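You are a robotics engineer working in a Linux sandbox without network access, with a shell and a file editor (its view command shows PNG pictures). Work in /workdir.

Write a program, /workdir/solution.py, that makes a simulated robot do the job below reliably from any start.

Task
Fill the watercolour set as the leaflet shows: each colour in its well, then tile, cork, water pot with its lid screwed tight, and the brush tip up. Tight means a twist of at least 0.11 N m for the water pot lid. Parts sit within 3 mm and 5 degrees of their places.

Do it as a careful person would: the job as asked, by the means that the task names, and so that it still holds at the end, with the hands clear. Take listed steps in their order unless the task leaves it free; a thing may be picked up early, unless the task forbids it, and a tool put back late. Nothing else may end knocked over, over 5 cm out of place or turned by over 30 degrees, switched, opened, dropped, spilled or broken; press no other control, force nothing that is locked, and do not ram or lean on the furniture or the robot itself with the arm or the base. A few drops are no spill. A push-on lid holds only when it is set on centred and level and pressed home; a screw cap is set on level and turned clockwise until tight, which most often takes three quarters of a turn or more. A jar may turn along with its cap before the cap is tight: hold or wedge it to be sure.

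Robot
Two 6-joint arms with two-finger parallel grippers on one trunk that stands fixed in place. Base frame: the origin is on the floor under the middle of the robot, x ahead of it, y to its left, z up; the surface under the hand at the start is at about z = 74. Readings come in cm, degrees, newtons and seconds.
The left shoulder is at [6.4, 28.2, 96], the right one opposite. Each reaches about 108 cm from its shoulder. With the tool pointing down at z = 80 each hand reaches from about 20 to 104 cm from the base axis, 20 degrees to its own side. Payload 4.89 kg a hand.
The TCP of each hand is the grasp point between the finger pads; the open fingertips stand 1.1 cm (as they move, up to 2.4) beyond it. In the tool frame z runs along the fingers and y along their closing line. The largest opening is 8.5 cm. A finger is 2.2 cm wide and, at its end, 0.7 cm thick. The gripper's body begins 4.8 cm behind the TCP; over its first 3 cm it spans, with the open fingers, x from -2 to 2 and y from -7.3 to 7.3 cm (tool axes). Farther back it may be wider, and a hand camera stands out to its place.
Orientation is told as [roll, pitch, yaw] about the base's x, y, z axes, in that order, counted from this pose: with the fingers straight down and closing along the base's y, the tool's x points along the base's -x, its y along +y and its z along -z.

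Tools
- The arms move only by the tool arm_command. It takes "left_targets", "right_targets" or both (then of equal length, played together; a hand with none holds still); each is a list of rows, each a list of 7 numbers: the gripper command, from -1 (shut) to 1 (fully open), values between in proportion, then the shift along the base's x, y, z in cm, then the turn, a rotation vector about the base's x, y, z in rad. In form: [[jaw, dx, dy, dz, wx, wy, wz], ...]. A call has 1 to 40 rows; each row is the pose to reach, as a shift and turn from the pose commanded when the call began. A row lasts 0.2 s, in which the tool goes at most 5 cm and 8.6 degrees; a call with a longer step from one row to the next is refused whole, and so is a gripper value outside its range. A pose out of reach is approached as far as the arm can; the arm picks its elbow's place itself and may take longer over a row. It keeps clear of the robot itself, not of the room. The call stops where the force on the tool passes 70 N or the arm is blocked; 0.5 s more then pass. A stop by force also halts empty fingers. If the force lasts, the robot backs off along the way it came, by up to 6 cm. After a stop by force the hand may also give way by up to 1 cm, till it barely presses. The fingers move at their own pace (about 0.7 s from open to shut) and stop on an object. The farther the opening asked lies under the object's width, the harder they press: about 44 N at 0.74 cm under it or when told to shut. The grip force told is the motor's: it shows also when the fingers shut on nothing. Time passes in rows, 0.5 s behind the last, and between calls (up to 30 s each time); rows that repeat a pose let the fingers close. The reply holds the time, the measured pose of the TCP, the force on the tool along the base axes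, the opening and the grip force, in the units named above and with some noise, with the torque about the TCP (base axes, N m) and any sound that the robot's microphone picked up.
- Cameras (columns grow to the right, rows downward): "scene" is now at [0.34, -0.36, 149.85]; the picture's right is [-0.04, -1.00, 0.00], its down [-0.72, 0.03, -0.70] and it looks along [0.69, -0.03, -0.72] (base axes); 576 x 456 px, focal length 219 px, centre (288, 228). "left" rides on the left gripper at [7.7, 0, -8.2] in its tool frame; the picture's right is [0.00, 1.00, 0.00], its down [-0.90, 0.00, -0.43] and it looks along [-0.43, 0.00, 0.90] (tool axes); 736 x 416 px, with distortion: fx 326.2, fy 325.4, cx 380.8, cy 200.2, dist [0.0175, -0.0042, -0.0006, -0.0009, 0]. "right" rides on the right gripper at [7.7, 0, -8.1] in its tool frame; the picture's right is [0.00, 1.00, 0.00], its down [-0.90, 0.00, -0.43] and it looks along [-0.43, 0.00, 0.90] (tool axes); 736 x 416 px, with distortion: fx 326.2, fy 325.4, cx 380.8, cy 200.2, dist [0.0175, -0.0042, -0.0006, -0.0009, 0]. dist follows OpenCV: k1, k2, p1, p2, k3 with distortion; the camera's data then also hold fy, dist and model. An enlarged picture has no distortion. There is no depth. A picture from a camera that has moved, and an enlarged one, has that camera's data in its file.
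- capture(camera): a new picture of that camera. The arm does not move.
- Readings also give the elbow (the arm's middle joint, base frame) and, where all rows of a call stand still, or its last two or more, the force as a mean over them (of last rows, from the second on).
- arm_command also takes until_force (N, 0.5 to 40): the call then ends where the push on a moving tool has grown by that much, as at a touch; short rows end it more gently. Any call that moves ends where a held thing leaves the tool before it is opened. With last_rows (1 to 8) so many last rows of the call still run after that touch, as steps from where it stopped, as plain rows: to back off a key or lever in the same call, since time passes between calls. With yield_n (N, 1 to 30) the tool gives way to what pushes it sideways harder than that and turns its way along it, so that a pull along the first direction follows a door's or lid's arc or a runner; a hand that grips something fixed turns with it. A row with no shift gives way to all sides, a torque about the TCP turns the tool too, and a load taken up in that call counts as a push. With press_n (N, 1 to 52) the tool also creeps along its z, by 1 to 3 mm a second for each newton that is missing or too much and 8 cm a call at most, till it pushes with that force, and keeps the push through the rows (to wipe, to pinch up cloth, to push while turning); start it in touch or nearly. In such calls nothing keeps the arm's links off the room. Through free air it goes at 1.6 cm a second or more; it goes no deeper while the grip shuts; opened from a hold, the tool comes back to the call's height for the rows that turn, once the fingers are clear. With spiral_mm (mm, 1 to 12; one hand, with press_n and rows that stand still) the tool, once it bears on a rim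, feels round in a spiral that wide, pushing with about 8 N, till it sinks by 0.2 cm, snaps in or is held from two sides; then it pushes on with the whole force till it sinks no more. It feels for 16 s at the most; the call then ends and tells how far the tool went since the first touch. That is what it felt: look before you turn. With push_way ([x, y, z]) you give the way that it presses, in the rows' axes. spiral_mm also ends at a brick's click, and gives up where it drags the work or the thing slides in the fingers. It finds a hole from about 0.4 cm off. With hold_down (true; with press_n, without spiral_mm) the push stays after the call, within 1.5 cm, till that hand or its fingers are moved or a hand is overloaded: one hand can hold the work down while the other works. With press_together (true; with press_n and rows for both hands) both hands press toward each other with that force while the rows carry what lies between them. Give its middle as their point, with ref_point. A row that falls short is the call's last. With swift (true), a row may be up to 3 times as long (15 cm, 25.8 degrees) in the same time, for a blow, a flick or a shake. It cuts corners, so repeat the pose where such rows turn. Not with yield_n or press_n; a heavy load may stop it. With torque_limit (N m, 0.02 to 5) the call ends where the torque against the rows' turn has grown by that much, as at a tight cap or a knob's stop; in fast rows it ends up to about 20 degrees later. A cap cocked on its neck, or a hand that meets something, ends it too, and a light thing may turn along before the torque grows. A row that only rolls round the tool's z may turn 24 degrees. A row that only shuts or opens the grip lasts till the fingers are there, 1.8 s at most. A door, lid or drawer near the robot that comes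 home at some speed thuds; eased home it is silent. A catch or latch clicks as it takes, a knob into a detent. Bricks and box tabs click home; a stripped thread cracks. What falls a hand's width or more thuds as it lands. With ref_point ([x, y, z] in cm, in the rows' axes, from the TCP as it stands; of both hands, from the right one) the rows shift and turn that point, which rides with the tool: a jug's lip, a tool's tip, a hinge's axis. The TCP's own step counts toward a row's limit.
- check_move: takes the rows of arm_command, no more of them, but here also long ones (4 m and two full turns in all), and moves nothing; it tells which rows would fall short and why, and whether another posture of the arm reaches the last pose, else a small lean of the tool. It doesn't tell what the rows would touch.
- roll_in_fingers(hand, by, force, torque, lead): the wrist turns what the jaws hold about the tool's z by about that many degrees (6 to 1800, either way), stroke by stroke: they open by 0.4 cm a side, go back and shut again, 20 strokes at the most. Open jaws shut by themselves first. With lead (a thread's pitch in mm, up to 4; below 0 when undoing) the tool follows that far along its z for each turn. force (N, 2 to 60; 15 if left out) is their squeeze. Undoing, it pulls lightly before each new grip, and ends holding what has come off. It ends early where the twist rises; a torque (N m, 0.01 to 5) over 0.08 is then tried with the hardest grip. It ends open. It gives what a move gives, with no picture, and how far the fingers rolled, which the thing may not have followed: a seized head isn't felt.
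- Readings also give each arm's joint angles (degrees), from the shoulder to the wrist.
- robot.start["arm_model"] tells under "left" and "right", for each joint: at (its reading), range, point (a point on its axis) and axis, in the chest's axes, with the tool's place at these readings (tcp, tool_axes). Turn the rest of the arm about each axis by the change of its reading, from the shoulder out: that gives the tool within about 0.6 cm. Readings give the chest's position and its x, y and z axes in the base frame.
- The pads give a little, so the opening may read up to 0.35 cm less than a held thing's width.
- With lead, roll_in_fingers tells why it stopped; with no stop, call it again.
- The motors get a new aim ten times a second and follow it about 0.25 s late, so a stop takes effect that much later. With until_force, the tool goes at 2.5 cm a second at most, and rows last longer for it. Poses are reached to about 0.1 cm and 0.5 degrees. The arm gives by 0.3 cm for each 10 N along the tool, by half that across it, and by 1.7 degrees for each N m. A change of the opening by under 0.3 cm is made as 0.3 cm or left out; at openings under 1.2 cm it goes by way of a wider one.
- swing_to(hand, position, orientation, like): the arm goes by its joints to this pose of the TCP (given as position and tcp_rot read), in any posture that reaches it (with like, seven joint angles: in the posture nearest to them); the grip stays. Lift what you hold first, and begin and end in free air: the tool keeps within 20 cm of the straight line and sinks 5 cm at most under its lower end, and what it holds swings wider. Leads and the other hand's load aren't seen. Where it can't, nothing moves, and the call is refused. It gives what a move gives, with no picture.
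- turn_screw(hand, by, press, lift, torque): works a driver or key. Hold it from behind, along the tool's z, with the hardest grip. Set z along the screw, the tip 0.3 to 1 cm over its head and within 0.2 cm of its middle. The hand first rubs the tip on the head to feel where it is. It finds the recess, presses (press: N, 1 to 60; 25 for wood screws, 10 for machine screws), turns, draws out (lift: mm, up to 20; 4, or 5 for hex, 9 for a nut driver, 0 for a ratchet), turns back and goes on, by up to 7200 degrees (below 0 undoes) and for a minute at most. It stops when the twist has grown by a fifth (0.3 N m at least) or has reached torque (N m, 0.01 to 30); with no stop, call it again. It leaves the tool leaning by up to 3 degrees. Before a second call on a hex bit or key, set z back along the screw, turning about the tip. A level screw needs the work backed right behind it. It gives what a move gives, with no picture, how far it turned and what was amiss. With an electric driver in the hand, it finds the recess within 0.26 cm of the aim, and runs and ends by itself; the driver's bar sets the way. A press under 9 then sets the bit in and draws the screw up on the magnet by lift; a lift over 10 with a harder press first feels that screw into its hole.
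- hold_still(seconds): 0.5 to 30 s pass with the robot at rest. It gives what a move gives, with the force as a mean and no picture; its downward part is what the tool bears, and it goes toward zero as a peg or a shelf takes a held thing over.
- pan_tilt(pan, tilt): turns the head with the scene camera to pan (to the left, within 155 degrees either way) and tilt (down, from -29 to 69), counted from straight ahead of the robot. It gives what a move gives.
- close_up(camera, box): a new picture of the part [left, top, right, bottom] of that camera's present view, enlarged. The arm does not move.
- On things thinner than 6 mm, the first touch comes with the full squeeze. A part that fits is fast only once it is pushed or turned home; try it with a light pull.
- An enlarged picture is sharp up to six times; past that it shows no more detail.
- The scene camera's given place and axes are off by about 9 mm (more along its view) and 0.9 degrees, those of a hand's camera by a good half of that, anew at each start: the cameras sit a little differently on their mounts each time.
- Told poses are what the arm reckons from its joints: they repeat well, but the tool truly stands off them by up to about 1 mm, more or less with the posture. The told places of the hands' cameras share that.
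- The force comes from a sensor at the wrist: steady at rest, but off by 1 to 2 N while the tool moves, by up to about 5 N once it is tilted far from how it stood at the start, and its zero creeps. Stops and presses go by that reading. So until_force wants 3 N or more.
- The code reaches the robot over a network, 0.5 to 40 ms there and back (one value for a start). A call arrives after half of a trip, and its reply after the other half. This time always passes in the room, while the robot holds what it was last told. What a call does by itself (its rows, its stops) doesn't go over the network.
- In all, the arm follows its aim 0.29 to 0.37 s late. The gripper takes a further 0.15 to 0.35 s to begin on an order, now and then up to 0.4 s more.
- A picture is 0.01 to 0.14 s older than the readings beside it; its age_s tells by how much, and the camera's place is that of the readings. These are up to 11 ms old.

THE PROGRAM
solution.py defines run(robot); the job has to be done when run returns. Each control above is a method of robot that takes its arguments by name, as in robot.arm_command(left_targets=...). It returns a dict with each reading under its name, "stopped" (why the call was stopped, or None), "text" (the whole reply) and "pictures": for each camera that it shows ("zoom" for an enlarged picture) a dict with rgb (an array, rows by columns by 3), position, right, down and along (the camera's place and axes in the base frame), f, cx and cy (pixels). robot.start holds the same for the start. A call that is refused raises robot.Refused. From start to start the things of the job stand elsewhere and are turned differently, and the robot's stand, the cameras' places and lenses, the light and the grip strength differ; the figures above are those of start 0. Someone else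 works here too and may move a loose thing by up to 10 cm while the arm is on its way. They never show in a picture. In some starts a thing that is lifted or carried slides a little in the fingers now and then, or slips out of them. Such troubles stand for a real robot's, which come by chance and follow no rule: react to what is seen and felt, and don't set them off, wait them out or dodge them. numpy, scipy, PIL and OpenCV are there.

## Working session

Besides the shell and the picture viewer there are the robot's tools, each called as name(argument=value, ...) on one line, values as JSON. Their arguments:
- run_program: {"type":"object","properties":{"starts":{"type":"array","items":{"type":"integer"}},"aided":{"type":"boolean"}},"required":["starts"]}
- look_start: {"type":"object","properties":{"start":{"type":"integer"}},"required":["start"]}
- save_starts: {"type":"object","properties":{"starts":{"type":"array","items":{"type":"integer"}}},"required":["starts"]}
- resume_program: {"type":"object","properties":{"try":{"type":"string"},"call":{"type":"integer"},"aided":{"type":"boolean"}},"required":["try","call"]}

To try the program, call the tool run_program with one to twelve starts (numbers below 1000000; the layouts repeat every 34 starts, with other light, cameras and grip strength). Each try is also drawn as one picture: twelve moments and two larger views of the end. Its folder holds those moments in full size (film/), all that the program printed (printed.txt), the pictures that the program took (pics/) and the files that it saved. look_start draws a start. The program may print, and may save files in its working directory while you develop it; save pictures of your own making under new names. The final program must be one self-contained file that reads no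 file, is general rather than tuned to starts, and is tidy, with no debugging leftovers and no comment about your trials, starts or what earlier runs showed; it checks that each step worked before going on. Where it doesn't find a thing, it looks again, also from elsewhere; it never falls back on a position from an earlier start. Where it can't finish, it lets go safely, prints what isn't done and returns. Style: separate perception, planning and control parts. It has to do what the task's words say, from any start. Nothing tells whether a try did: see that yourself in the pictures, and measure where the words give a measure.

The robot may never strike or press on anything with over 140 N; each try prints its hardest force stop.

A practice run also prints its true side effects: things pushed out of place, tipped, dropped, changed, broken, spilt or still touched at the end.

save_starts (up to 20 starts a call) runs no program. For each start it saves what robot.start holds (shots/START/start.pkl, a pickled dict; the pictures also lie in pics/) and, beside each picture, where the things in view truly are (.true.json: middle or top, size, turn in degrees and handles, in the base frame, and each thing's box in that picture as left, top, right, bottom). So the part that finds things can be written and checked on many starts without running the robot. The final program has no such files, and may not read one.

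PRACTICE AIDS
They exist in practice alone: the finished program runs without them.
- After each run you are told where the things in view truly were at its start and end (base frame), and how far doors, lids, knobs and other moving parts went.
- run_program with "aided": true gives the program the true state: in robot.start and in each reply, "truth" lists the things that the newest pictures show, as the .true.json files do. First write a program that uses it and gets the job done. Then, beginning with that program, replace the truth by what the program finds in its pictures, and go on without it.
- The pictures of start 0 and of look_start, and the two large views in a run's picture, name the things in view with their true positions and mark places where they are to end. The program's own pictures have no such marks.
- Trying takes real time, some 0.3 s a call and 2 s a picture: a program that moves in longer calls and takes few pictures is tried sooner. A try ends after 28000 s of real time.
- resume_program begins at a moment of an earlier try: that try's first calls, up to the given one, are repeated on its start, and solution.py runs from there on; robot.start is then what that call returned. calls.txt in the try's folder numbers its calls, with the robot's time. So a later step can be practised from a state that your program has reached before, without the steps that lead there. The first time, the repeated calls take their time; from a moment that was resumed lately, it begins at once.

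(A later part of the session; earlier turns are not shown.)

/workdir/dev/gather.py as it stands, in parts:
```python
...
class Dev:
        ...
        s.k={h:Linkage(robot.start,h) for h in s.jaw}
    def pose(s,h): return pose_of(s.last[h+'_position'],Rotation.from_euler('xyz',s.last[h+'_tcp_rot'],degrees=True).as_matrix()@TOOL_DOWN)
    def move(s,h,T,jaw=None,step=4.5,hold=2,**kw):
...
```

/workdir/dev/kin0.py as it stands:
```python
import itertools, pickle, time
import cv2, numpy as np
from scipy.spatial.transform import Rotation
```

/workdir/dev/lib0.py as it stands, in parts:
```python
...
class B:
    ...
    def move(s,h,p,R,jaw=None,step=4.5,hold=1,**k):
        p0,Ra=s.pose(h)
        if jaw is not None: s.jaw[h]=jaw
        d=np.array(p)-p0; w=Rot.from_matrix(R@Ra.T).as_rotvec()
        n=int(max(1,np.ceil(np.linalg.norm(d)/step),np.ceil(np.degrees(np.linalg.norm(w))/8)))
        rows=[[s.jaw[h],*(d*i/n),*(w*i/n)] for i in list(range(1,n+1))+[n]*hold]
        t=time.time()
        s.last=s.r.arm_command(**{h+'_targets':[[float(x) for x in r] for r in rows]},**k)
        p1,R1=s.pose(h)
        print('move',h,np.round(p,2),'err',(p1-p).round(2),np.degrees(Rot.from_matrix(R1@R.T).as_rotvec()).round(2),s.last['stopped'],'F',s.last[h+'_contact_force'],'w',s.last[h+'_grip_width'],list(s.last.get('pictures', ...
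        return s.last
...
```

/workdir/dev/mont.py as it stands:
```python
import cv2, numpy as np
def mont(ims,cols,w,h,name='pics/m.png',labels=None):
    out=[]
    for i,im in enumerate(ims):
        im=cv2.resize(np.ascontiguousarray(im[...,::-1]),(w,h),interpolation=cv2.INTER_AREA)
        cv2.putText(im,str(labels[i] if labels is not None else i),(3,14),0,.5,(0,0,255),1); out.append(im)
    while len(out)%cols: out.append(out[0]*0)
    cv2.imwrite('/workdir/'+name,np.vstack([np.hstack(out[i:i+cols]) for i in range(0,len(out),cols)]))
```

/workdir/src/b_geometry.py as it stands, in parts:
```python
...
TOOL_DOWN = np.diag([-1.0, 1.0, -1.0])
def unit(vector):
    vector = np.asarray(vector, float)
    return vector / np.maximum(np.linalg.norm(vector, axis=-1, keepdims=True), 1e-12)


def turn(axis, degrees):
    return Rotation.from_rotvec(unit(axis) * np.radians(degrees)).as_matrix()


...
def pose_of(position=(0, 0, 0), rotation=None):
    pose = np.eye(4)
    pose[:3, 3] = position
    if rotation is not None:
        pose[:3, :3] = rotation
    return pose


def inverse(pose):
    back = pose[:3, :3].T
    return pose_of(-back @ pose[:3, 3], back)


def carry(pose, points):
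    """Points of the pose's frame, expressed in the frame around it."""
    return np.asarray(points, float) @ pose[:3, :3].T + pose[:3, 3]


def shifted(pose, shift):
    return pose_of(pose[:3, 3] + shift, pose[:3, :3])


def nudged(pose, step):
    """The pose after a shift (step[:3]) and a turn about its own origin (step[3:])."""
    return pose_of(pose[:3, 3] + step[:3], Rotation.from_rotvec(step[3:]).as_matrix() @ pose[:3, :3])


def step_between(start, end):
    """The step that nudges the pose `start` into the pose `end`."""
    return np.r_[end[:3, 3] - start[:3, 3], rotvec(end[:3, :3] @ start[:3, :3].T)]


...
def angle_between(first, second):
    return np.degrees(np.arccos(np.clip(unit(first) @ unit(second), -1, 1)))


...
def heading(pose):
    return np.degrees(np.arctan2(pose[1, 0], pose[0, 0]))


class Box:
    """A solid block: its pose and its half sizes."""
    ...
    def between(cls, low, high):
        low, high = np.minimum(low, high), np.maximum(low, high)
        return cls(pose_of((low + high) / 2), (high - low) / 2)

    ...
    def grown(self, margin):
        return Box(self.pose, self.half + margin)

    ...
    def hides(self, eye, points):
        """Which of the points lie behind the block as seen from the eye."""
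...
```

View /workdir/pics/g.png

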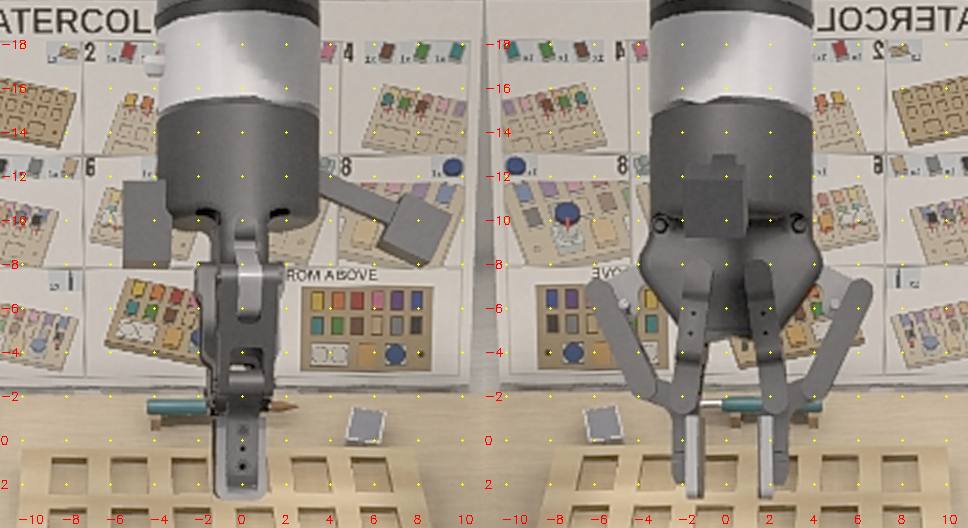

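View /workdir/pics/m.png

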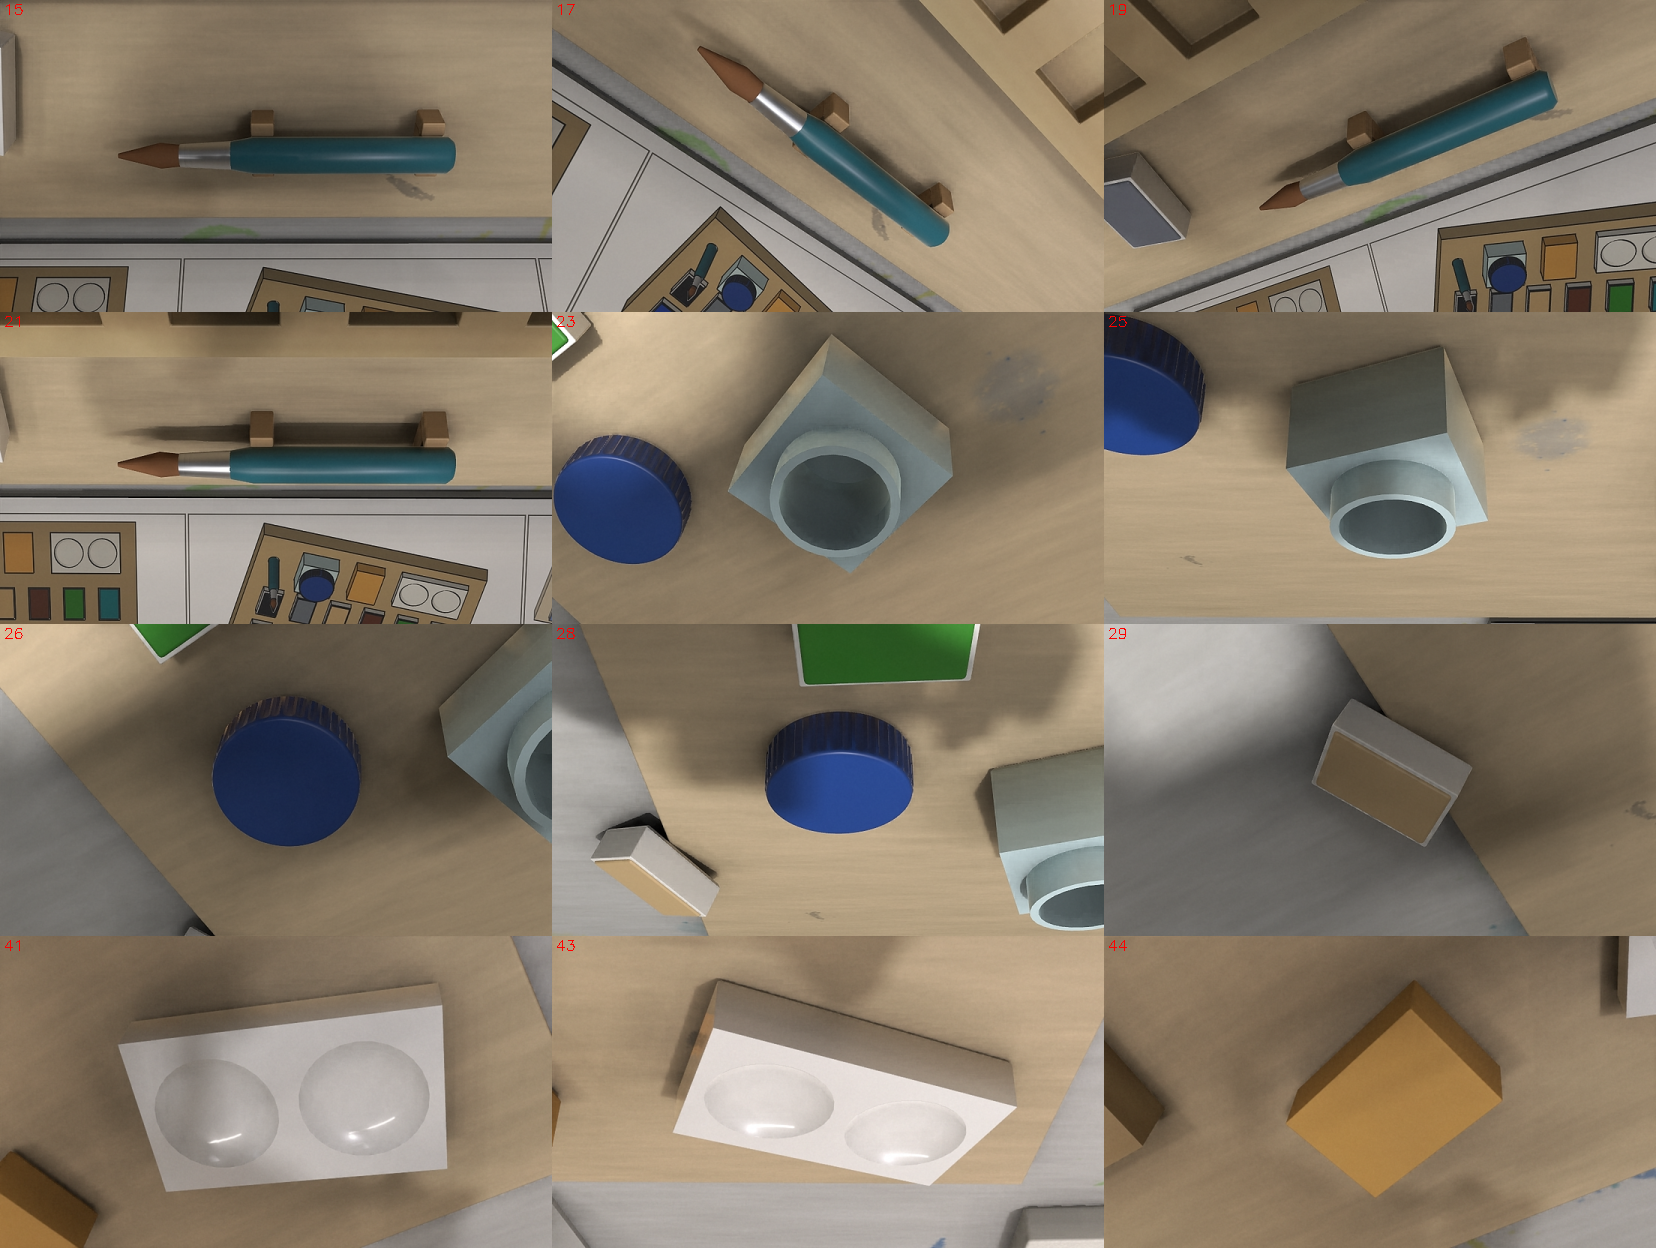

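```bash
cd /workdir
cat > src/c_shapes.py <<'EOF'

# --------------------------------------------------------------------------------------
# Perception: shapes, and the edges that they show to a camera
# --------------------------------------------------------------------------------------

class Edges:
    """Points on edges, each with the edge's direction and, if known, the way to its brighter side."""

    def __init__(self, points, tangents, bright):
        self.points, self.tangents, self.bright = points, tangents, bright

    @classmethod
    def line(cls, start, end, spacing, bright=(0, 0, 0), trim=0.12):
        start, end = np.asarray(start, float), np.asarray(end, float)
        length = np.linalg.norm(end - start)
        count = max(1, int(round((length - 2 * trim) / spacing)))
        along = trim + (np.arange(count) + 0.5) / count * (length - 2 * trim)
        way = (end - start) / length
        return cls(start + along[:, None] * way, np.tile(way, (count, 1)), np.tile(bright, (count, 1)).astype(float))

    @classmethod
    def rectangle(cls, centre, size, spacing, outside=0):
        """A level rectangle; `outside` is 1 if it is brighter outside and -1 if inside."""
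        sides = []
        for axis, sign in itertools.product((0, 1), (-1, 1)):
            out, way = np.eye(3)[axis] * sign, np.eye(3)[1 - axis] * size[1 - axis] / 2
            middle = centre + out * size[axis] / 2
            sides.append(cls.line(middle - way, middle + way, spacing, out * outside))
        return cls.join(sides)

    @classmethod
    def circle(cls, centre, radius, spacing, outside=0):
        angles = np.linspace(0, 2 * np.pi, max(12, int(2 * np.pi * radius / spacing)), endpoint=False)
        out = np.column_stack([np.cos(angles), np.sin(angles), 0 * angles])
        return cls(centre + radius * out, np.cross(Z, out), out * outside)

    @classmethod
    def join(cls, many):
        many = [cls(*np.zeros((3, 0, 3)))] + list(many)
        return cls(*(np.vstack([getattr(edges, name) for edges in many]) for name in ("points", "tangents", "bright")))

    def only(self, keep):
        return Edges(self.points[keep], self.tangents[keep], self.bright[keep])

    def moved(self, pose):
        rotation = pose[:3, :3].T
        return Edges(carry(pose, self.points), self.tangents @ rotation, self.bright @ rotation)

    def past(self, eye, boxes):
        """The edges that none of the boxes hides."""
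        keep = np.ones(len(self.points), bool)
        for box in boxes:
            keep &= ~box.hides(eye, self.points)
        return self.only(keep)


class Block:
    """A box-shaped part with its origin in the middle of its foot. `marks` are edges drawn on its top."""

    spins = False

    def __init__(self, size, marks=(), spacing=0.3, rim=0):
        self.size = np.array(size, float)
        self.body = Box(pose_of(Z * size[2] / 2), self.size / 2)
        self.boxes = [self.body]
        self.height = size[2]
        self.marks = Edges.join(marks)
        self.lines = []
        for first, second in ((0, 1), (0, 2), (1, 2)):
            way = np.eye(3)[3 - first - second] * self.body.half
            for signs in itertools.product((-1, 1), repeat=2):
                normals = np.eye(3)[[first, second]] * np.array(signs)[:, None]
                middle = self.body.pose[:3, 3] + normals.sum(axis=0) * self.body.half
                bright = -rim * normals[0] if normals[1, 2] > 0 else (0, 0, 0)
                self.lines.append((middle, normals, Edges.line(middle - way, middle + way, spacing, bright)))

    def edges(self, eye):
        top_shows = unit(eye - Z * self.height)[2] > 0.15
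        shown = [self.marks] if top_shows else []
        for middle, normals, line in self.lines:
            facing = normals @ unit(eye - middle)
            if facing.max() > 0.1:
                shown.append(line if top_shows else Edges(line.points, line.tangents, 0 * line.bright))
        return Edges.join(shown)


class Round:
    """A part turned about its z axis. `profile` lists (z, radius); `rims` are the entries that show as circles."""

    spins = True

    def __init__(self, profile, rims, spacing=0.25):
        self.profile, self.spacing = np.array(profile, float), spacing
        self.height = self.profile[-1, 0]
        self.rims = [(index, Edges.circle(Z * self.profile[index, 0], self.profile[index, 1], spacing)) for index in rims]
        self.boxes = [Box.between((-max(r0, r1), -max(r0, r1), z0), (max(r0, r1), max(r0, r1), z1))
                      for (z0, r0), (z1, r1) in zip(self.profile, self.profile[1:]) if z1 > z0]

    def edges(self, eye):
        shown = []
        for index, rim in self.rims:
            sight = unit(eye - rim.points)
            facing = (sight * np.cross(rim.tangents, Z)).sum(axis=1) > 0.25
            if index in (0, len(self.profile) - 1):
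                facing |= sight[:, 2] * (1 if index else -1) > 0.2
            shown.append(rim.only(facing))
        azimuth, away = np.arctan2(eye[1], eye[0]), np.hypot(eye[0], eye[1])
        for (z0, r0), (z1, r1) in zip(self.profile, self.profile[1:]):
            cosine = (r0 + (r1 - r0) * (eye[2] - z0) / max(z1 - z0, 1e-6)) / max(away, 1e-6)
            if z1 - z0 > 0.4 and abs(cosine) < 0.8:
                for angle in azimuth + np.array([-1, 1]) * np.arccos(cosine):
                    out = np.array([np.cos(angle), np.sin(angle), 0.0])
                    shown.append(Edges.line(r0 * out + z0 * Z, r1 * out + z1 * Z, self.spacing))
        return Edges.join(shown)


class Pot(Block):
    """A square block with a round, open neck."""

    def __init__(self, size, height, neck_radius, mouth_radius):
        super().__init__(size)
        self.neck = Round([(size[2], neck_radius), (height, neck_radius)], rims=[1])
        self.mouth = Edges.circle(Z * height, mouth_radius, 0.25, outside=1)
        self.boxes = [self.body] + self.neck.boxes
        self.height = height

    def edges(self, eye):
        body = super().edges(eye).past(eye, self.neck.boxes)
        neck = self.neck.edges(eye).past(eye, [self.body.grown(-0.05)])
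        return Edges.join([body, neck] + ([self.mouth] if unit(eye - Z * self.height)[2] > 0.2 else []))


class Holder:
    """The tray with its wells; its origin is in the middle of its top."""

    spins = False

    def __init__(self, size, wells, hole, hole_radius):
        self.body = Box(pose_of(-Z * size[2] / 2), np.array(size) / 2)
        self.boxes = [self.body]
        self.hole = Edges.circle(np.r_[hole, 0], hole_radius, 0.25, outside=1)
        self.marks = Edges.join([Edges.rectangle(np.r_[centre, 0], well, 0.45, outside=1) for centre, well in wells]
                                + [self.hole])
        self.outline = Edges.rectangle(np.zeros(3), size, 0.9)

    def edges(self, eye):
        return Edges.join([self.marks, self.outline])
EOF
cat > src/d1_fit.py <<'EOF'

# --------------------------------------------------------------------------------------
# Perception: pictures, and fitting a shape's pose to the edges in them
# --------------------------------------------------------------------------------------

class View:
    """A picture with its camera. `mount` corrects the camera's told pose; `screens` hide what is behind them."""

    def __init__(self, picture, camera, mount, screens=()):
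        self.camera, self.screens = camera, list(screens)
        self.focal, self.centre = picture["f"], np.array([picture["cx"], picture["cy"]], float)
        image = np.ascontiguousarray(picture["rgb"])
        if "dist" in picture:
            def matrix(fy):
                return np.array([[self.focal, 0, self.centre[0]], [0, fy, self.centre[1]], [0, 0, 1]])
            image = cv2.undistort(image, matrix(picture["fy"]), np.array(picture["dist"], float), None, matrix(self.focal))
        self.centre -= 0.5
        self.image = image.astype(np.float32) / 255
        self.size = np.array(image.shape[1::-1])
        self.told = told_pose(picture)
        self.pose = self.told @ mount
        self.blurs = {}

    @property
    def eye(self):
        return self.pose[:3, 3]

    def local(self, points):
        return (np.asarray(points, float) - self.eye) @ self.pose[:3, :3]

    def project(self, points):
        local = self.local(points)
        return self.focal * local[..., :2] / np.maximum(local[..., 2:], 1e-3) + self.centre

    def rays(self, pixels):
        flat = (np.asarray(pixels, float) - self.centre) / self.focal
        return unit(np.concatenate([flat, np.ones_like(flat[..., :1])], axis=-1) @ self.pose[:3, :3].T)

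    def at_height(self, pixels, height):
        rays = self.rays(pixels)
        return self.eye + rays * (height - self.eye[2]) / np.minimum(rays[..., 2:], -1e-3)

    def scale(self, point):
        """Pixels per cm at a point."""
        return self.focal / max(self.local(point)[2], 1e-3)

    def inside(self, points, margin=3):
        pixels = self.project(points)
        return np.all((pixels >= margin) & (pixels <= self.size - 1 - margin), axis=-1)

    def blurred(self, sigma):
        if sigma not in self.blurs:
            self.blurs[sigma] = cv2.GaussianBlur(self.image, (0, 0), sigma)
        return self.blurs[sigma]

    def sample(self, pixels, sigma=0.6):
        flat = np.asarray(pixels, np.float32).reshape(len(pixels), -1, 2)
        values = cv2.remap(self.blurred(sigma), flat, None, cv2.INTER_LINEAR, borderMode=cv2.BORDER_REPLICATE)
        return values.reshape(np.shape(pixels)[:-1] + (3,))

    def edges_of(self, shape, pose, screens=()):
        """The edges of a shape at a pose that this picture can show."""
        edges = shape.edges(carry(inverse(pose), self.eye)).moved(pose)
        return edges.only(self.inside(edges.points)).past(self.eye, self.screens + list(screens))


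def told_pose(picture):
    axes = np.column_stack([picture["right"], picture["down"], picture["along"]])
    return pose_of(picture["position"], Rotation.from_matrix(axes).as_matrix())


class Matches:
    """For each edge point, the likeliest edge of the picture within `reach` pixels across it."""

    def __init__(self, view, edges, reach):
        self.view, self.points = view, edges.points
        pixels = view.project(edges.points)
        along = view.project(edges.points + 0.1 * edges.tangents) - pixels
        self.normals = unit(along[:, ::-1] * (1, -1))
        polarity = np.sign(((view.project(edges.points + 0.1 * edges.bright) - pixels) * self.normals).sum(axis=1))
        stride = 1 if reach < 8 else 2 if reach < 20 else 4
        count = int(np.ceil(reach / stride)) + 2
        offsets = np.arange(-count, count + 1) * stride
        taps = np.linspace(-1, 1, 5)[:, None, None] * along
        grid = pixels[:, None, None] + offsets[:, None, None] * self.normals[:, None, None] + taps.swapaxes(0, 1)[:, None]
        profile = view.sample(grid, 0.6 * stride).mean(axis=2)
        slope = profile[:, 2:] - profile[:, :-2]
        strength = np.linalg.norm(slope, axis=2)
        strength *= slope.sum(axis=2) * polarity[:, None] > -0.4 * strength
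        before, peak, after = strength[:, :-2], strength[:, 1:-1], strength[:, 2:]
        contrast = peak / (0.15 + profile[:, 2:-2].mean(axis=2))
        offsets = offsets[2:-2] + stride * np.clip(0.5 * (after - before) / np.maximum(2 * peak - before - after, 1e-9), -1, 1)
        merit = contrast / (contrast + 0.12) * np.exp(-(offsets / reach) ** 2) * (peak >= before) * (peak > after)
        best = np.arange(len(pixels)), merit.argmax(axis=1)
        self.offsets = offsets[best]
        self.weights = np.clip((contrast[best] - 0.02) / 0.08, 0, 1) * (merit[best] > 0)
        self.targets = (pixels * self.normals).sum(axis=1) + self.offsets

    def linearised(self, points, origin):
        """Pixel errors of the (moved) points, and how they change with a step of the pose."""
        view = self.view
        local = view.local(points)
        errors = self.targets - (view.project(points) * self.normals).sum(axis=1)
        slant = -(self.normals * local[:, :2]).sum(axis=1) / local[:, 2]
        gradient = (np.column_stack([self.normals, slant]) * view.focal / local[:, 2:]) @ view.pose[:3, :3].T
        return errors, np.hstack([gradient, np.cross(points - origin, gradient)])


class Fit:
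    """A fitted pose, the share of the shape's edges that the pictures bear out, and how sure the pose is."""

    def __init__(self, pose, support=0.0, information=None, supports=()):
        self.pose, self.support, self.information, self.supports = pose, support, information, list(supports)


def leeway(shift, tilt, spin=None, rise=None, frame=np.eye(3)):
    """Information matrix of a prior belief in a pose, from its spreads (cm, degrees) along a frame's axes."""
    spreads = np.r_[shift, shift, shift if rise is None else rise, np.radians([tilt, tilt, tilt if spin is None else spin])]
    both = np.kron(np.eye(2), frame)
    return both @ np.diag(spreads ** -2.0) @ both.T


def fit_pose(shape, guess, views, reach=0.5, prior=leeway(2.0, 30.0), screens=()):
    """Refines a pose that is within about `reach` cm, so that the shape's edges lie on those in the views."""
    pose, information = guess, prior
    for stage in (1.0, 0.7, 0.45, 0.25, 0.12, 0.0):
        matches = []
        for view in views:
            edges = view.edges_of(shape, pose, screens)
            if len(edges.points) >= 8:
                pixels = max(2.0, stage * reach * view.scale(edges.points.mean(axis=0)))
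                matches.append((Matches(view, edges, pixels), pixels))
        if not matches:
            return Fit(guess)
        back = inverse(pose)
        for tolerance in (0.7, 0.4, 0.3):
            information, pull = prior.copy(), prior @ step_between(pose, guess)
            for match, pixels in matches:
                errors, jacobian = match.linearised(carry(pose @ back, match.points), pose[:3, 3])
                weights = match.weights / (1 + (errors / (tolerance * pixels)) ** 2) ** 2 / (0.5 * pixels) ** 2
                information += jacobian.T @ (jacobian * weights[:, None])
                pull += jacobian.T @ (weights * errors)
            pose = nudged(pose, np.linalg.solve(information, pull))
    found = [edge_support(view, shape, pose, screens) for view in views]
    supports = [share for share, count in found if count >= 8]
    return Fit(pose, float(np.mean(supports)) if supports else 0.0, information, supports)


def edge_support(view, shape, pose, screens=()):
    """The share of a shape's edge points that lie on an edge of the picture, and their number."""
    edges = view.edges_of(shape, pose, screens)
    if len(edges.points) == 0:
        return 0.0, 0
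    tolerance = max(1.0, 0.04 * view.scale(edges.points.mean(axis=0)))
    match = Matches(view, edges, 1.5 * tolerance)
    return float(np.mean(match.weights * (np.abs(match.offsets) < tolerance))), len(edges.points)
EOF
cat > dev/t1.py <<'EOF'
import sys; sys.path.insert(0,'/workdir/dev')
from mont import *
for f in ('dev/kin0.py','src/b_geometry.py','src/c_shapes.py','src/d1_fit.py'): exec(open('/workdir/'+f).read())
from scipy.optimize import least_squares
def tip(w): return np.sqrt(5.75**2-(w/2-.57)**2)-3.3
def fingers(w):
    t=tip(w); o=[]
    for s in (-1,1):
        o+=[Box.between((-1.2,s*(w/2-.1),t+.1),(1.2,s*(w/2+1.5),t-4)),Box.between((-2,s*(w/2-.3),t-3.6),(2,s*(w/2+3.5),-9))]
    return o
def toolpose(st,h): return pose_of(st[h+'_position'],Rotation.from_euler('xyz',st[h+'_tcp_rot'],degrees=True).as_matrix()@TOOL_DOWN)
def mkview(l,mounts={}):
    h=l['cam']; sc=[]
    if h!='scene': sc=[b.moved(toolpose(l['state'],h)) for b in fingers(l['state'][h+'_grip_width'])]
    return View(l['pic'],h,mounts.get(h,np.eye(4)),sc)
def draw(view,shape,pose,im=None,col=(255,0,0),screens=()):
    if im is None: im=(view.image*255).astype(np.uint8)
    for p in view.project(view.edges_of(shape,pose,screens).points): cv2.circle(im,(int(p[0]*8),int(p[1]*8)),10,col,-1,cv2.LINE_AA,3)
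    return im
EOF
cat > dev/t2.py <<'EOF'
exec(open('/workdir/dev/t1.py').read())
L=pickle.load(open('runs/006_start0/log.pkl','rb'))
def mk(p):
    wells=[((x,y*p[2]),(p[3],p[4])) for x in p[:2] for y in np.arange(2.5,-3,-1)]+[((p[5],p[6]),(p[7],p[8])),((p[5],p[9]),(p[7],p[10])),((p[5],p[11]),(p[12],p[12]))]
    return Holder((19,29,2.2),wells,(p[5],p[13]),p[14])
p0=np.array([6.4,.8,4.4,4.1,2.7,-5.6,8.1,5.1,8.7,-.3,3.7,-6.7,4.7,-12.3,.68])
H=mk(p0); H0=pose_of([79.6,-7,77.1])
idx=[i for i,l in enumerate(L) if l['tag'] in('cal','calfull','scene2') or i==2]
V=[mkview(L[i]) for i in idx]
t=time.time()
F=[]
for v in V:
    best=max((fit_pose(H,shifted(H0,[dx,dy,0]),[v],.7,leeway(1,1)) for dx,dy in ((0,0),(.6,0),(-.6,0),(0,.6),(0,-.6))),key=lambda f:f.support)
    F.append(fit_pose(H,best.pose,[v],.15,leeway(2,5)))
print(time.time()-t)
for i,f in zip(idx,F): s=step_between(H0,f.pose); print(i,L[i]['cam'],L[i]['tag'],round(f.support,2),s[:3].round(3),np.degrees(s[3:]).round(2))
def solve(sel):
    cams=['left','right','scene']
    def res(x):
        Hh=nudged(H0,np.r_[x[:3],0,0,x[3]]); r=[]
        for k in sel:
            v,f=V[k],F[k]; M=nudged(np.eye(4),x[4+6*cams.index(v.camera):][:6])
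            s=step_between(f.pose,v.told@inverse(M)@inverse(v.told)@Hh)
            r.append(np.r_[s[:3]/.04,np.degrees(s[3:])/.1])
        return np.r_[np.concatenate(r),x[4:]/np.tile([.5]*3+[.01]*3,3)]
    o=least_squares(res,np.zeros(22)); print('holder',o.x[:3].round(3),np.degrees(o.x[3]).round(2))
    for j,c in enumerate(cams): print(c,o.x[4+6*j:][:3].round(3),np.degrees(o.x[7+6*j:][:3]).round(2))
    print((o.fun[:-18].reshape(-1,6)*[.04,.04,.04,.1,.1,.1]).round(2))
    return {c:nudged(np.eye(4),o.x[4+6*j:][:6]) for j,c in enumerate(cams)}
M=solve([k for k,i in enumerate(idx) if L[i]['tag']!='calfull'])
pickle.dump(M,open('dev/m0.pkl','wb'))
# dimensions
for k,i in enumerate(idx):
    if L[i]['tag']!='cal' or k>5: continue
    v,f=V[k],F[k]; e=H.edges(0).moved(f.pose); keep=v.inside(e.points)
    for b in v.screens: keep&=~b.hides(v.eye,e.points)
    m=Matches(v,e.only(keep),3)
    def res(x):
        P=nudged(f.pose,x[:6]); return np.r_[m.weights*m.linearised(carry(P,mk(p0+x[6:]).edges(0).points[keep]),0)[0],x[6:]]
    o=least_squares(res,np.zeros(21),loss='cauchy',f_scale=.4,diff_step=None); print((p0+o.x[6:]).round(2),np.median(abs(o.fun)).round(2))
EOF
python3 dev/t2.py
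```

```text
2.3066301345825195
2 scene scenez 0.93 [ 0.172  0.74  -0.802] [0.28 0.24 0.38]
5 scene scene2 0.94 [ 0.188  0.727 -0.772] [ 0.46 -0.16  0.52]
6 right cal 0.9 [ 0.009  0.387 -0.18 ] [ 0.26 -0.04  0.14]
7 right calfull 0.93 [ 0.002  0.387 -0.184] [ 0.26 -0.06  0.12]
8 right cal 0.91 [-0.202  0.039 -0.167] [-0.4   0.63  0.09]
9 right cal 0.9 [-0.016 -0.226 -0.238] [-0.52  0.38  0.  ]
10 right cal 0.95 [ 0.429  0.182 -0.188] [ 0.19 -0.84  0.23]
11 right cal 0.88 [ 0.122  0.385 -0.196] [0.15 0.01 0.19]
12 right calfull 0.88 [ 0.115  0.384 -0.189] [0.11 0.02 0.2 ]
13 right cal 0.92 [-0.037  0.416  0.033] [0.35 0.23 0.18]
14 right calfull 0.94 [-0.029  0.423  0.032] [0.33 0.31 0.17]
32 left cal 0.9 [-0.061  0.453  0.389] [ 0.39 -0.45 -0.36]
33 left calfull 0.91 [-0.067  0.444  0.412] [ 0.37 -0.43 -0.38]
34 left cal 0.93 [0.228 0.233 0.403] [-0.12 -1.09 -0.27]
35 left cal 0.91 [ 0.09  -0.071  0.482] [-0.4  -0.89 -0.35]
36 left cal 0.92 [-0.448  0.169  0.406] [ 0.23  0.65 -0.27]
37 left cal 0.87 [-0.169  0.457  0.34 ] [ 0.39 -0.33 -0.23]
38 left calfull 0.88 [-0.178  0.457  0.35 ] [ 0.37 -0.33 -0.24]
39 left cal 0.93 [0.002 0.549 0.164] [ 0.45 -0.85 -0.2 ]
40 left calfull 0.92 [-0.005  0.542  0.159] [ 0.41 -0.89 -0.21]
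holder [0.039 0.047 0.004] 0.0
left [-0.123  0.006  0.396] [ 0.26 -0.38 -0.62]
right [-0.071  0.064 -0.142] [-0.12 -0.48 -0.12]
scene [-0.361 -0.351 -0.607] [0.06 0.55 0.07]
[[ 0.01 -0.01  0.02  0.08 -0.19  0.06]
 [-0.01  0.01 -0.01 -0.1   0.21 -0.09]
 [-0.01 -0.01  0.01  0.21  0.16  0.  ]
 [-0.03  0.06 -0.08  0.36 -0.16  0.07]
 [-0.07  0.05 -0.04  0.08 -0.12  0.01]
 [-0.08  0.03  0.06  0.07  0.45 -0.04]
 [-0.06 -0.01  0.02  0.25  0.1   0.11]
 [-0.02 -0.01 -0.05  0.12 -0.11 -0.02]
 [ 0.03 -0.03  0.    0.26  0.18  0.01]
 [ 0.04  0.01  0.05  0.11  0.38 -0.05]
 [ 0.09 -0.01  0.03 -0.05  0.53 -0.17]
 [ 0.06 -0.05 -0.07  0.31 -0.16  0.  ]
 [ 0.   -0.03  0.    0.34  0.07  0.13]
 [ 0.04  0.    0.04  0.12  0.38 -0.03]]Traceback (most recent call last):
  File "/workdir/dev/t2.py", line 40, in <module>
    o=least_squares(res,np.zeros(21),loss='cauchy',f_scale=.4,diff_step=None); print((p0+o.x[6:]).round(2),np.median(abs(o.fun)).round(2))
    return func(*args, **kwargs)
    result = trf(vector_fun.fun, vector_fun.jac, x0, f0, J0, lb, ub, ftol, xtol,
                 gtol, max_nfev, x_scale, loss_function, tr_solver,
                 tr_options.copy(), verbose, callback=callback_wrapped)
    return trf_no_bounds(
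        fun, jac, x0, f0, J0, ftol, xtol, gtol, max_nfev, x_scale,
        loss_function, tr_solver, tr_options, verbose, callback=callback)
    f_new = fun(x_new)
    self._update_fun()
    ~~~~~~~~~~~~~~~~^^
    self.f = self.fun_wrapped(xp_copy(self.x))
             ~~~~~~~~~~~~~~~~^^^^^^^^^^^^^^^^^
    return np.atleast_1d(self.fun(x))
                         ~~~~~~~~^^^
    return self.f(x, *self.args, **self.kwargs)
           ~~~~~~^^^^^^^^^^^^^^^^^^^^^^^^^^^^^^
  File "/workdir/dev/t2.py", line 39, in res
    P=nudged(f.pose,x[:6]); return np.r_[m.weights*m.linearised(carry(P,mk(p0+x[6:]).edges(0).points[keep]),0)[0],x[6:]]
                                                                        ~~~~~~~~~~~~~~~~~~~~~~~~~~~~^^^^^^
IndexError: boolean index did not match indexed array along axis 0; size of axis is 621 but size of corresponding boolean axis is 597
```

```bash
cd /workdir; python3 - <<'EOF'
s=open('dev/t2.py').read()
s=s[:s.index('# dimensions')].replace("print((o.fun[:-18]","0 and print((o.fun[:-18]").replace("for i,f in zip(idx,F): s=","for i,f in []: s=")
s+='''
def line(cls,start,end,spacing,bright=(0,0,0),trim=.12):
    start,end=np.asarray(start,float),np.asarray(end,float); n=8; u=(np.arange(n)+1)/(n+1)
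    return cls(start+u[:,None]*(end-start),np.tile(unit(end-start),(n,1)),np.tile(bright,(n,1)).astype(float))
Edges.line=classmethod(line)
def mk(p):
    wells=[((x,y*p[2]),(p[3],p[4])) for x in p[:2] for y in np.arange(2.5,-3,-1)]+[((p[5],p[6]),(p[7],p[8])),((p[5],p[9]),(p[7],p[10])),((p[5],p[11]),(p[12],p[12]))]
    h=Holder((19,29,2.2),wells,(p[15],p[13]),.68); h.hole.points[:]=np.r_[p[15],p[13],0]+(h.hole.points-np.r_[p[15],p[13],0])*p[14]/.68
    h.marks.points[-len(h.hole.points):]=h.hole.points
    return h
p0=np.r_[p0,-5.6]; H=mk(p0)
for tag,cam in (('cal','right'),('cal','left'),('calfull','right')):
  D=[]
  for k,i in enumerate(idx):
    if L[i]['tag']!=tag or L[i]['cam']!=cam: continue
    v,f=V[k],F[k]; e=H.edges(0).moved(f.pose); keep=v.inside(e.points)
    for b in v.screens: keep&=~b.hides(v.eye,e.points)
    D.append((v,f,keep,Matches(v,e.only(keep),3),v.focal,v.centre.copy()))
  for intr in (0,1):
    def res(x):
        pts=mk(p0+x[:16]).edges(0).points; r=[]
        for j,(v,f,keep,m,fo,ce) in enumerate(D):
            v.focal=fo*(1+intr*x[16]); v.centre=ce+intr*x[17:19]*fo
            r.append(m.weights*m.linearised(carry(nudged(f.pose,x[19+6*j:][:6]),pts[keep]),0)[0]); v.focal=fo; v.centre=ce
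        return np.r_[np.concatenate(r),x[:19]]
    o=least_squares(res,np.zeros(19+6*len(D)),loss='cauchy',f_scale=.4,x_scale='jac'); print(tag,cam,(p0+o.x[:16]).round(3),o.x[16:19].round(4),np.median(abs(o.fun)).round(3),round(o.cost,1))
'''
open('dev/t3.py','w').write(s)
EOF
python3 dev/t3.py
```

```text
2.4223320484161377
holder [0.039 0.047 0.004] 0.0
left [-0.123  0.006  0.396] [ 0.26 -0.38 -0.62]
right [-0.071  0.064 -0.142] [-0.12 -0.48 -0.12]
scene [-0.361 -0.351 -0.607] [0.06 0.55 0.07]
cal right [  6.383   0.779   4.401   4.136   2.745  -5.622   8.205   5.152   8.756
  -0.202   3.758  -6.611   4.746 -12.211   0.695  -5.62 ] [-0.  0.  0.] 0.07 24.9
cal right [  6.383   0.779   4.401   4.136   2.745  -5.623   8.205   5.151   8.756
  -0.202   3.757  -6.611   4.746 -12.211   0.695  -5.62 ] [0.0002 0.     0.0007] 0.07 24.9
cal left [  6.379   0.779   4.399   4.126   2.737  -5.618   8.202   5.147   8.749
  -0.203   3.749  -6.612   4.732 -12.222   0.684  -5.614] [ 0.  0. -0.] 0.075 25.7
cal left [  6.379   0.779   4.398   4.125   2.737  -5.618   8.202   5.146   8.749
  -0.202   3.749  -6.611   4.732 -12.221   0.684  -5.613] [0.0004 0.     0.0004] 0.075 25.6
calfull right [  6.394   0.786   4.403   4.143   2.76   -5.623   8.204   5.171   8.765
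  -0.205   3.787  -6.619   4.75  -12.222   0.694  -5.611] [-0. -0. -0.] 0.094 16.4
calfull right [  6.383   0.778   4.403   4.141   2.761  -5.625   8.199   5.165   8.761
  -0.208   3.787  -6.622   4.748 -12.227   0.694  -5.616] [ 0.0009 -0.0016  0.0028] 0.091 16.1
```

```bash
cd /workdir; python3 - <<'EOF'
s=open('dev/t2.py').read()
s=s[:s.index('# dimensions')].replace("[6.4,.8,4.4,4.1,2.7,-5.6,8.1,5.1,8.7,-.3,3.7,-6.7,4.7,-12.3,.68]","[6.4,.8,4.4,4.135,2.74,-5.6,8.2,5.145,8.745,-.2,3.745,-6.6,4.74,-12.2,.69]").replace("for i,f in zip(idx,F): s=","for i,f in []: s=").replace("print((o.fun[:-18].reshape(-1,6)*[.04,.04,.04,.1,.1,.1]).round(2))","print((o.fun[:-18].reshape(-1,6)*[.04,.04,.04,.1,.1,.1]).std(0).round(3))")
s+='''
from scipy.optimize import minimize
T={t['name']:t for t in L[5]['truth']}
for l in L:
    for t in l['truth'] or []: T[t['name']]=t
def measure(name,mk,p0,P0,prior=leeway(2,30)):
    vs=[mkview(l,M) for l in L if l['tag']==name]
    p=np.array(p0,float); f=fit_pose(mk(p),P0,vs,.5,prior)
    for it in range(8):
        sh=mk(p); rows=[]; errs=[]; ws=[]
        for v in vs:
            e=v.edges_of(sh,f.pose); m=Matches(v,e,6 if it<4 else 3); r,J=m.linearised(e.points,f.pose[:3,3]); cols=[]
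            for j in range(len(p)):
                q=p.copy(); q[j]+=1e-5; e2=v.edges_of(mk(q),f.pose)
                cols.append((r-m.linearised(e2.points,0)[0])/1e-5)
            rows.append(np.c_[J,np.array(cols).T]); errs.append(r); ws.append(m.weights/(1+(r/(3 if it<4 else 1))**2))
        J=np.vstack(rows); r=np.concatenate(errs); w=np.concatenate(ws)
        d=np.linalg.solve(J.T@(J*w[:,None])+np.eye(J.shape[1]),J.T@(w*r)); f.pose=nudged(f.pose,d[:6]); p+=d[6:]
    f=fit_pose(mk(p),f.pose,vs,.1)
    print(name,p.round(3),f.pose[:3,3].round(2),round(heading(f.pose),1),round(angle_between(f.pose[:3,2],Z),1),np.round(f.supports,2),f.pose[:3,2].round(2))
    v=vs[0]; im=draw(v,mk(p),f.pose); c=np.clip(v.project(f.pose[:3,3]+f.pose[:3,2]*mk(p).height/2).astype(int),(276,156),(460,260))
    return im[c[1]-156:c[1]+156,c[0]-276:c[0]+276]
def tp(n,dy=90): t=T[n]; return pose_of(t['centre'][:2]+[t['foot_top_z'][0]],turn(Z,t['yaw']+dy))
ims=[]
pan=lambda p: Block(p[:3],[Edges.rectangle(Z*p[3],p[4:6],.3,1)],rim=1)
P=tp('blue paint pan'); best=None
vs=[mkview(l,M) for l in L if l['tag']=='blue paint pan']; pp=[4.001,2.601,1.5,1.55,3.801,2.401]
P=max((fit_pose(pan(pp),pose_of(P[:3,3]+[0,0,.5],turn(turn(Z,a)@X,15)@P[:3,:3]),vs,.5) for a in range(0,360,60)),key=lambda f:f.support).pose
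ims.append(measure('blue paint pan',pan,pp,P))
ims.append(measure('mixing tile',lambda p:Block(p[:3],[Edges.circle([0,s*p[3],p[2]],p[4],.3) for s in(-1,1)]),[5,8.6,1.6,2.05,1.7],tp('mixing tile')))
ims.append(measure('cork dabbing block',lambda p:Block(p),[5,3.6,2.2],tp('cork dabbing block')))
ims.append(measure('square water pot',lambda p:Pot((p[0],p[0],p[1]),p[2],p[3],p[4]),[4.6,3,4.1,1.7,1.45],tp('square water pot')))
ims.append(measure('lid',lambda p:Round([(0,p[0]),(p[1],p[0])],[0,1]),[2.0,1.4],pose_of([80.9,-40.8,74.9])))
ims.append(measure('brush',lambda p:Round([(0,p[0]),(p[1],p[0]),(p[2],p[3]),(p[4],p[5]),(p[6],p[7]),(p[8],.03)],[0,2,3]),[.6,6.8,7.6,.45,9.3,.36,9.9,.42,11.3],pose_of([94.9,-2.3,76.4],turn(X,90))))
mont(ims,3,552,312)
'''
open('dev/t4.py','w').write(s)
EOF
python3 dev/t4.py
```

```text
2.80220365524292
holder [ 0.042  0.026 -0.006] 0.09
left [-0.134 -0.023  0.41 ] [ 0.22 -0.36 -0.56]
right [-0.058  0.05  -0.156] [-0.14 -0.5  -0.07]
scene [-1.029 -0.222 -0.509] [0.13 0.9  0.03]
[0.043 0.029 0.011 0.057 0.099 0.041]
blue paint pan [3.96  2.57  1.325 1.357 3.736 2.34 ] [66.29 18.14 74.8 ] -144.5 14.9 [0.99 0.99 1.  ] [-0.26  0.01  0.97]
mixing tile [4.972 8.569 1.575 2.092 1.781] [91.77 26.05 75.05] -21.9 0.3 [0.83 0.76 0.84] [-0.  0.  1.]
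cork dabbing block [4.968 3.542 2.155] [91.71 14.66 75.02] 103.8 0.6 [0.94 0.98 1.  ] [-0.01 -0.    1.  ]
square water pot [4.605 2.902 4.005 1.797 1.536] [ 82.89 -33.21  75.03] -70.1 0.1 [0.95 0.94 0.98] [-0.  0.  1.]
lid [2.134 1.357] [ 80.98 -40.8   74.94] 4.1 0.1 [0.99 0.84 0.95] [ 0. -0.  1.]
brush [ 0.641  6.932  7.662  0.489  9.46   0.395 10.202  0.442 11.876] [94.9  -1.93 76.57] 0.5 90.4 [0.93 0.93 0.94 0.94] [ 0.01 -1.   -0.01]
```

View /workdir/pics/m.png

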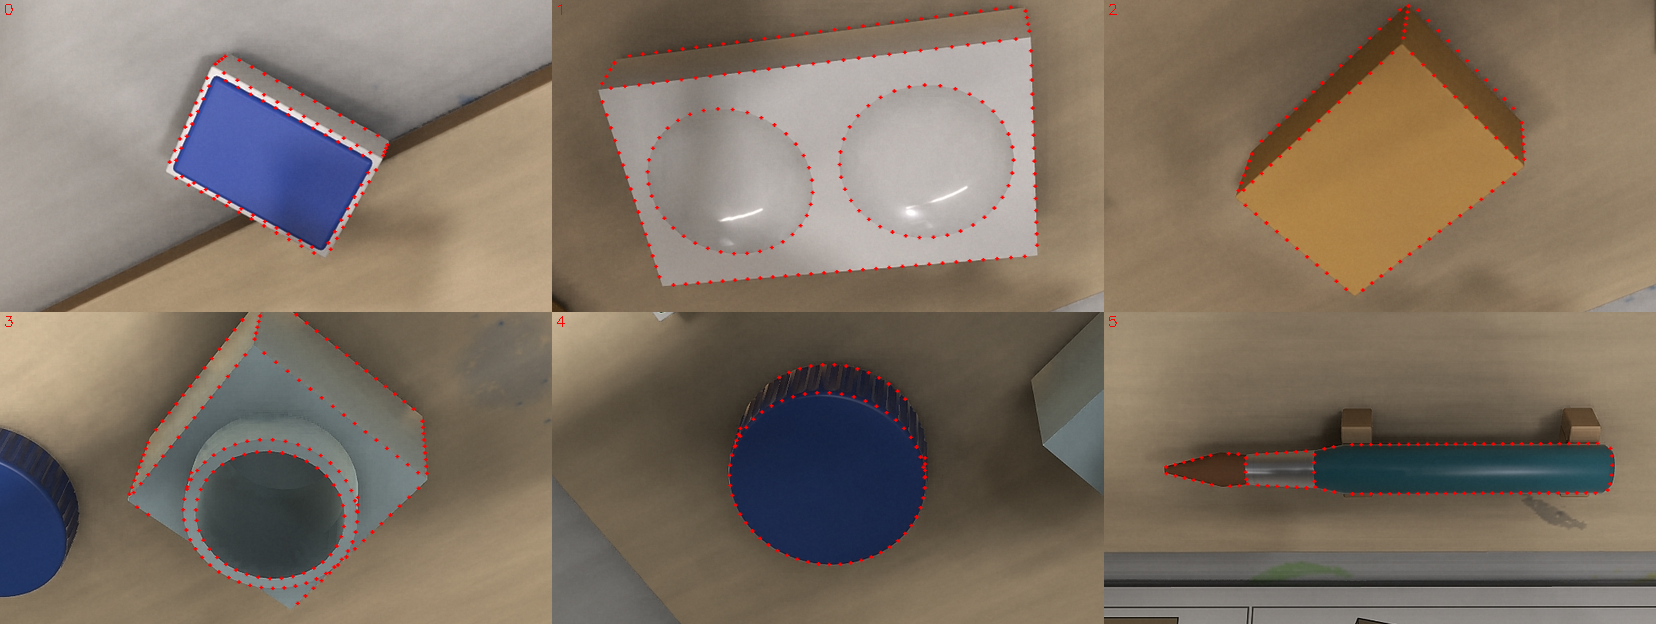

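```bash
cd /workdir; cat > dev/t5.py <<'EOF'
exec(open('/workdir/dev/t1.py').read())
L=pickle.load(open('runs/006_start0/log.pkl','rb')); M=pickle.load(open('dev/m0.pkl','rb'))
ims=[]
for i in (49,48,31,30):
    v=mkview(L[i],M); c=v.project([66.1,18.1,75.4] if i>40 else [87.3,-47.7,75.5]).astype(int)
    ims.append((255*v.image[c[1]-100:c[1]+100,c[0]-120:c[0]+120]**.8).astype(np.uint8))
mont([cv2.resize(i,None,fx=2,fy=2,interpolation=cv2.INTER_CUBIC) for i in ims],4,420,350)
# ortho of the scene at table height
v=mkview(L[0],M); v=mkview(L[5],M)
s=8; Xg,Yg=np.meshgrid(79.6+45-np.arange(85*s)/s,-7+85-np.arange(170*s)/s,indexing='ij')
o=np.zeros(Xg.shape+(3,))
for i in (0,5,1,3,2):
    v=mkview(L[i],M); P=np.stack([Xg,Yg,Xg*0+74.0],-1); k=v.inside(P); o[k]=v.sample(v.project(P))[k]
o=(o*255).astype(np.uint8)
for x in range(-35,45,5):
    for y in range(-80,85,5): cv2.circle(o,((85-y)*s,(45-x)*s),1,(255,0,0),-1)
    cv2.putText(o,str(x),(0,(45-x)*s+4),0,.4,(255,255,0))
for y in range(-80,85,10): cv2.putText(o,str(y),((85-y)*s-8,12),0,.4,(255,255,0))
cv2.imwrite('pics/g.png',o[...,::-1])
EOF
python3 dev/t5.py
```

```text
(no output)
```

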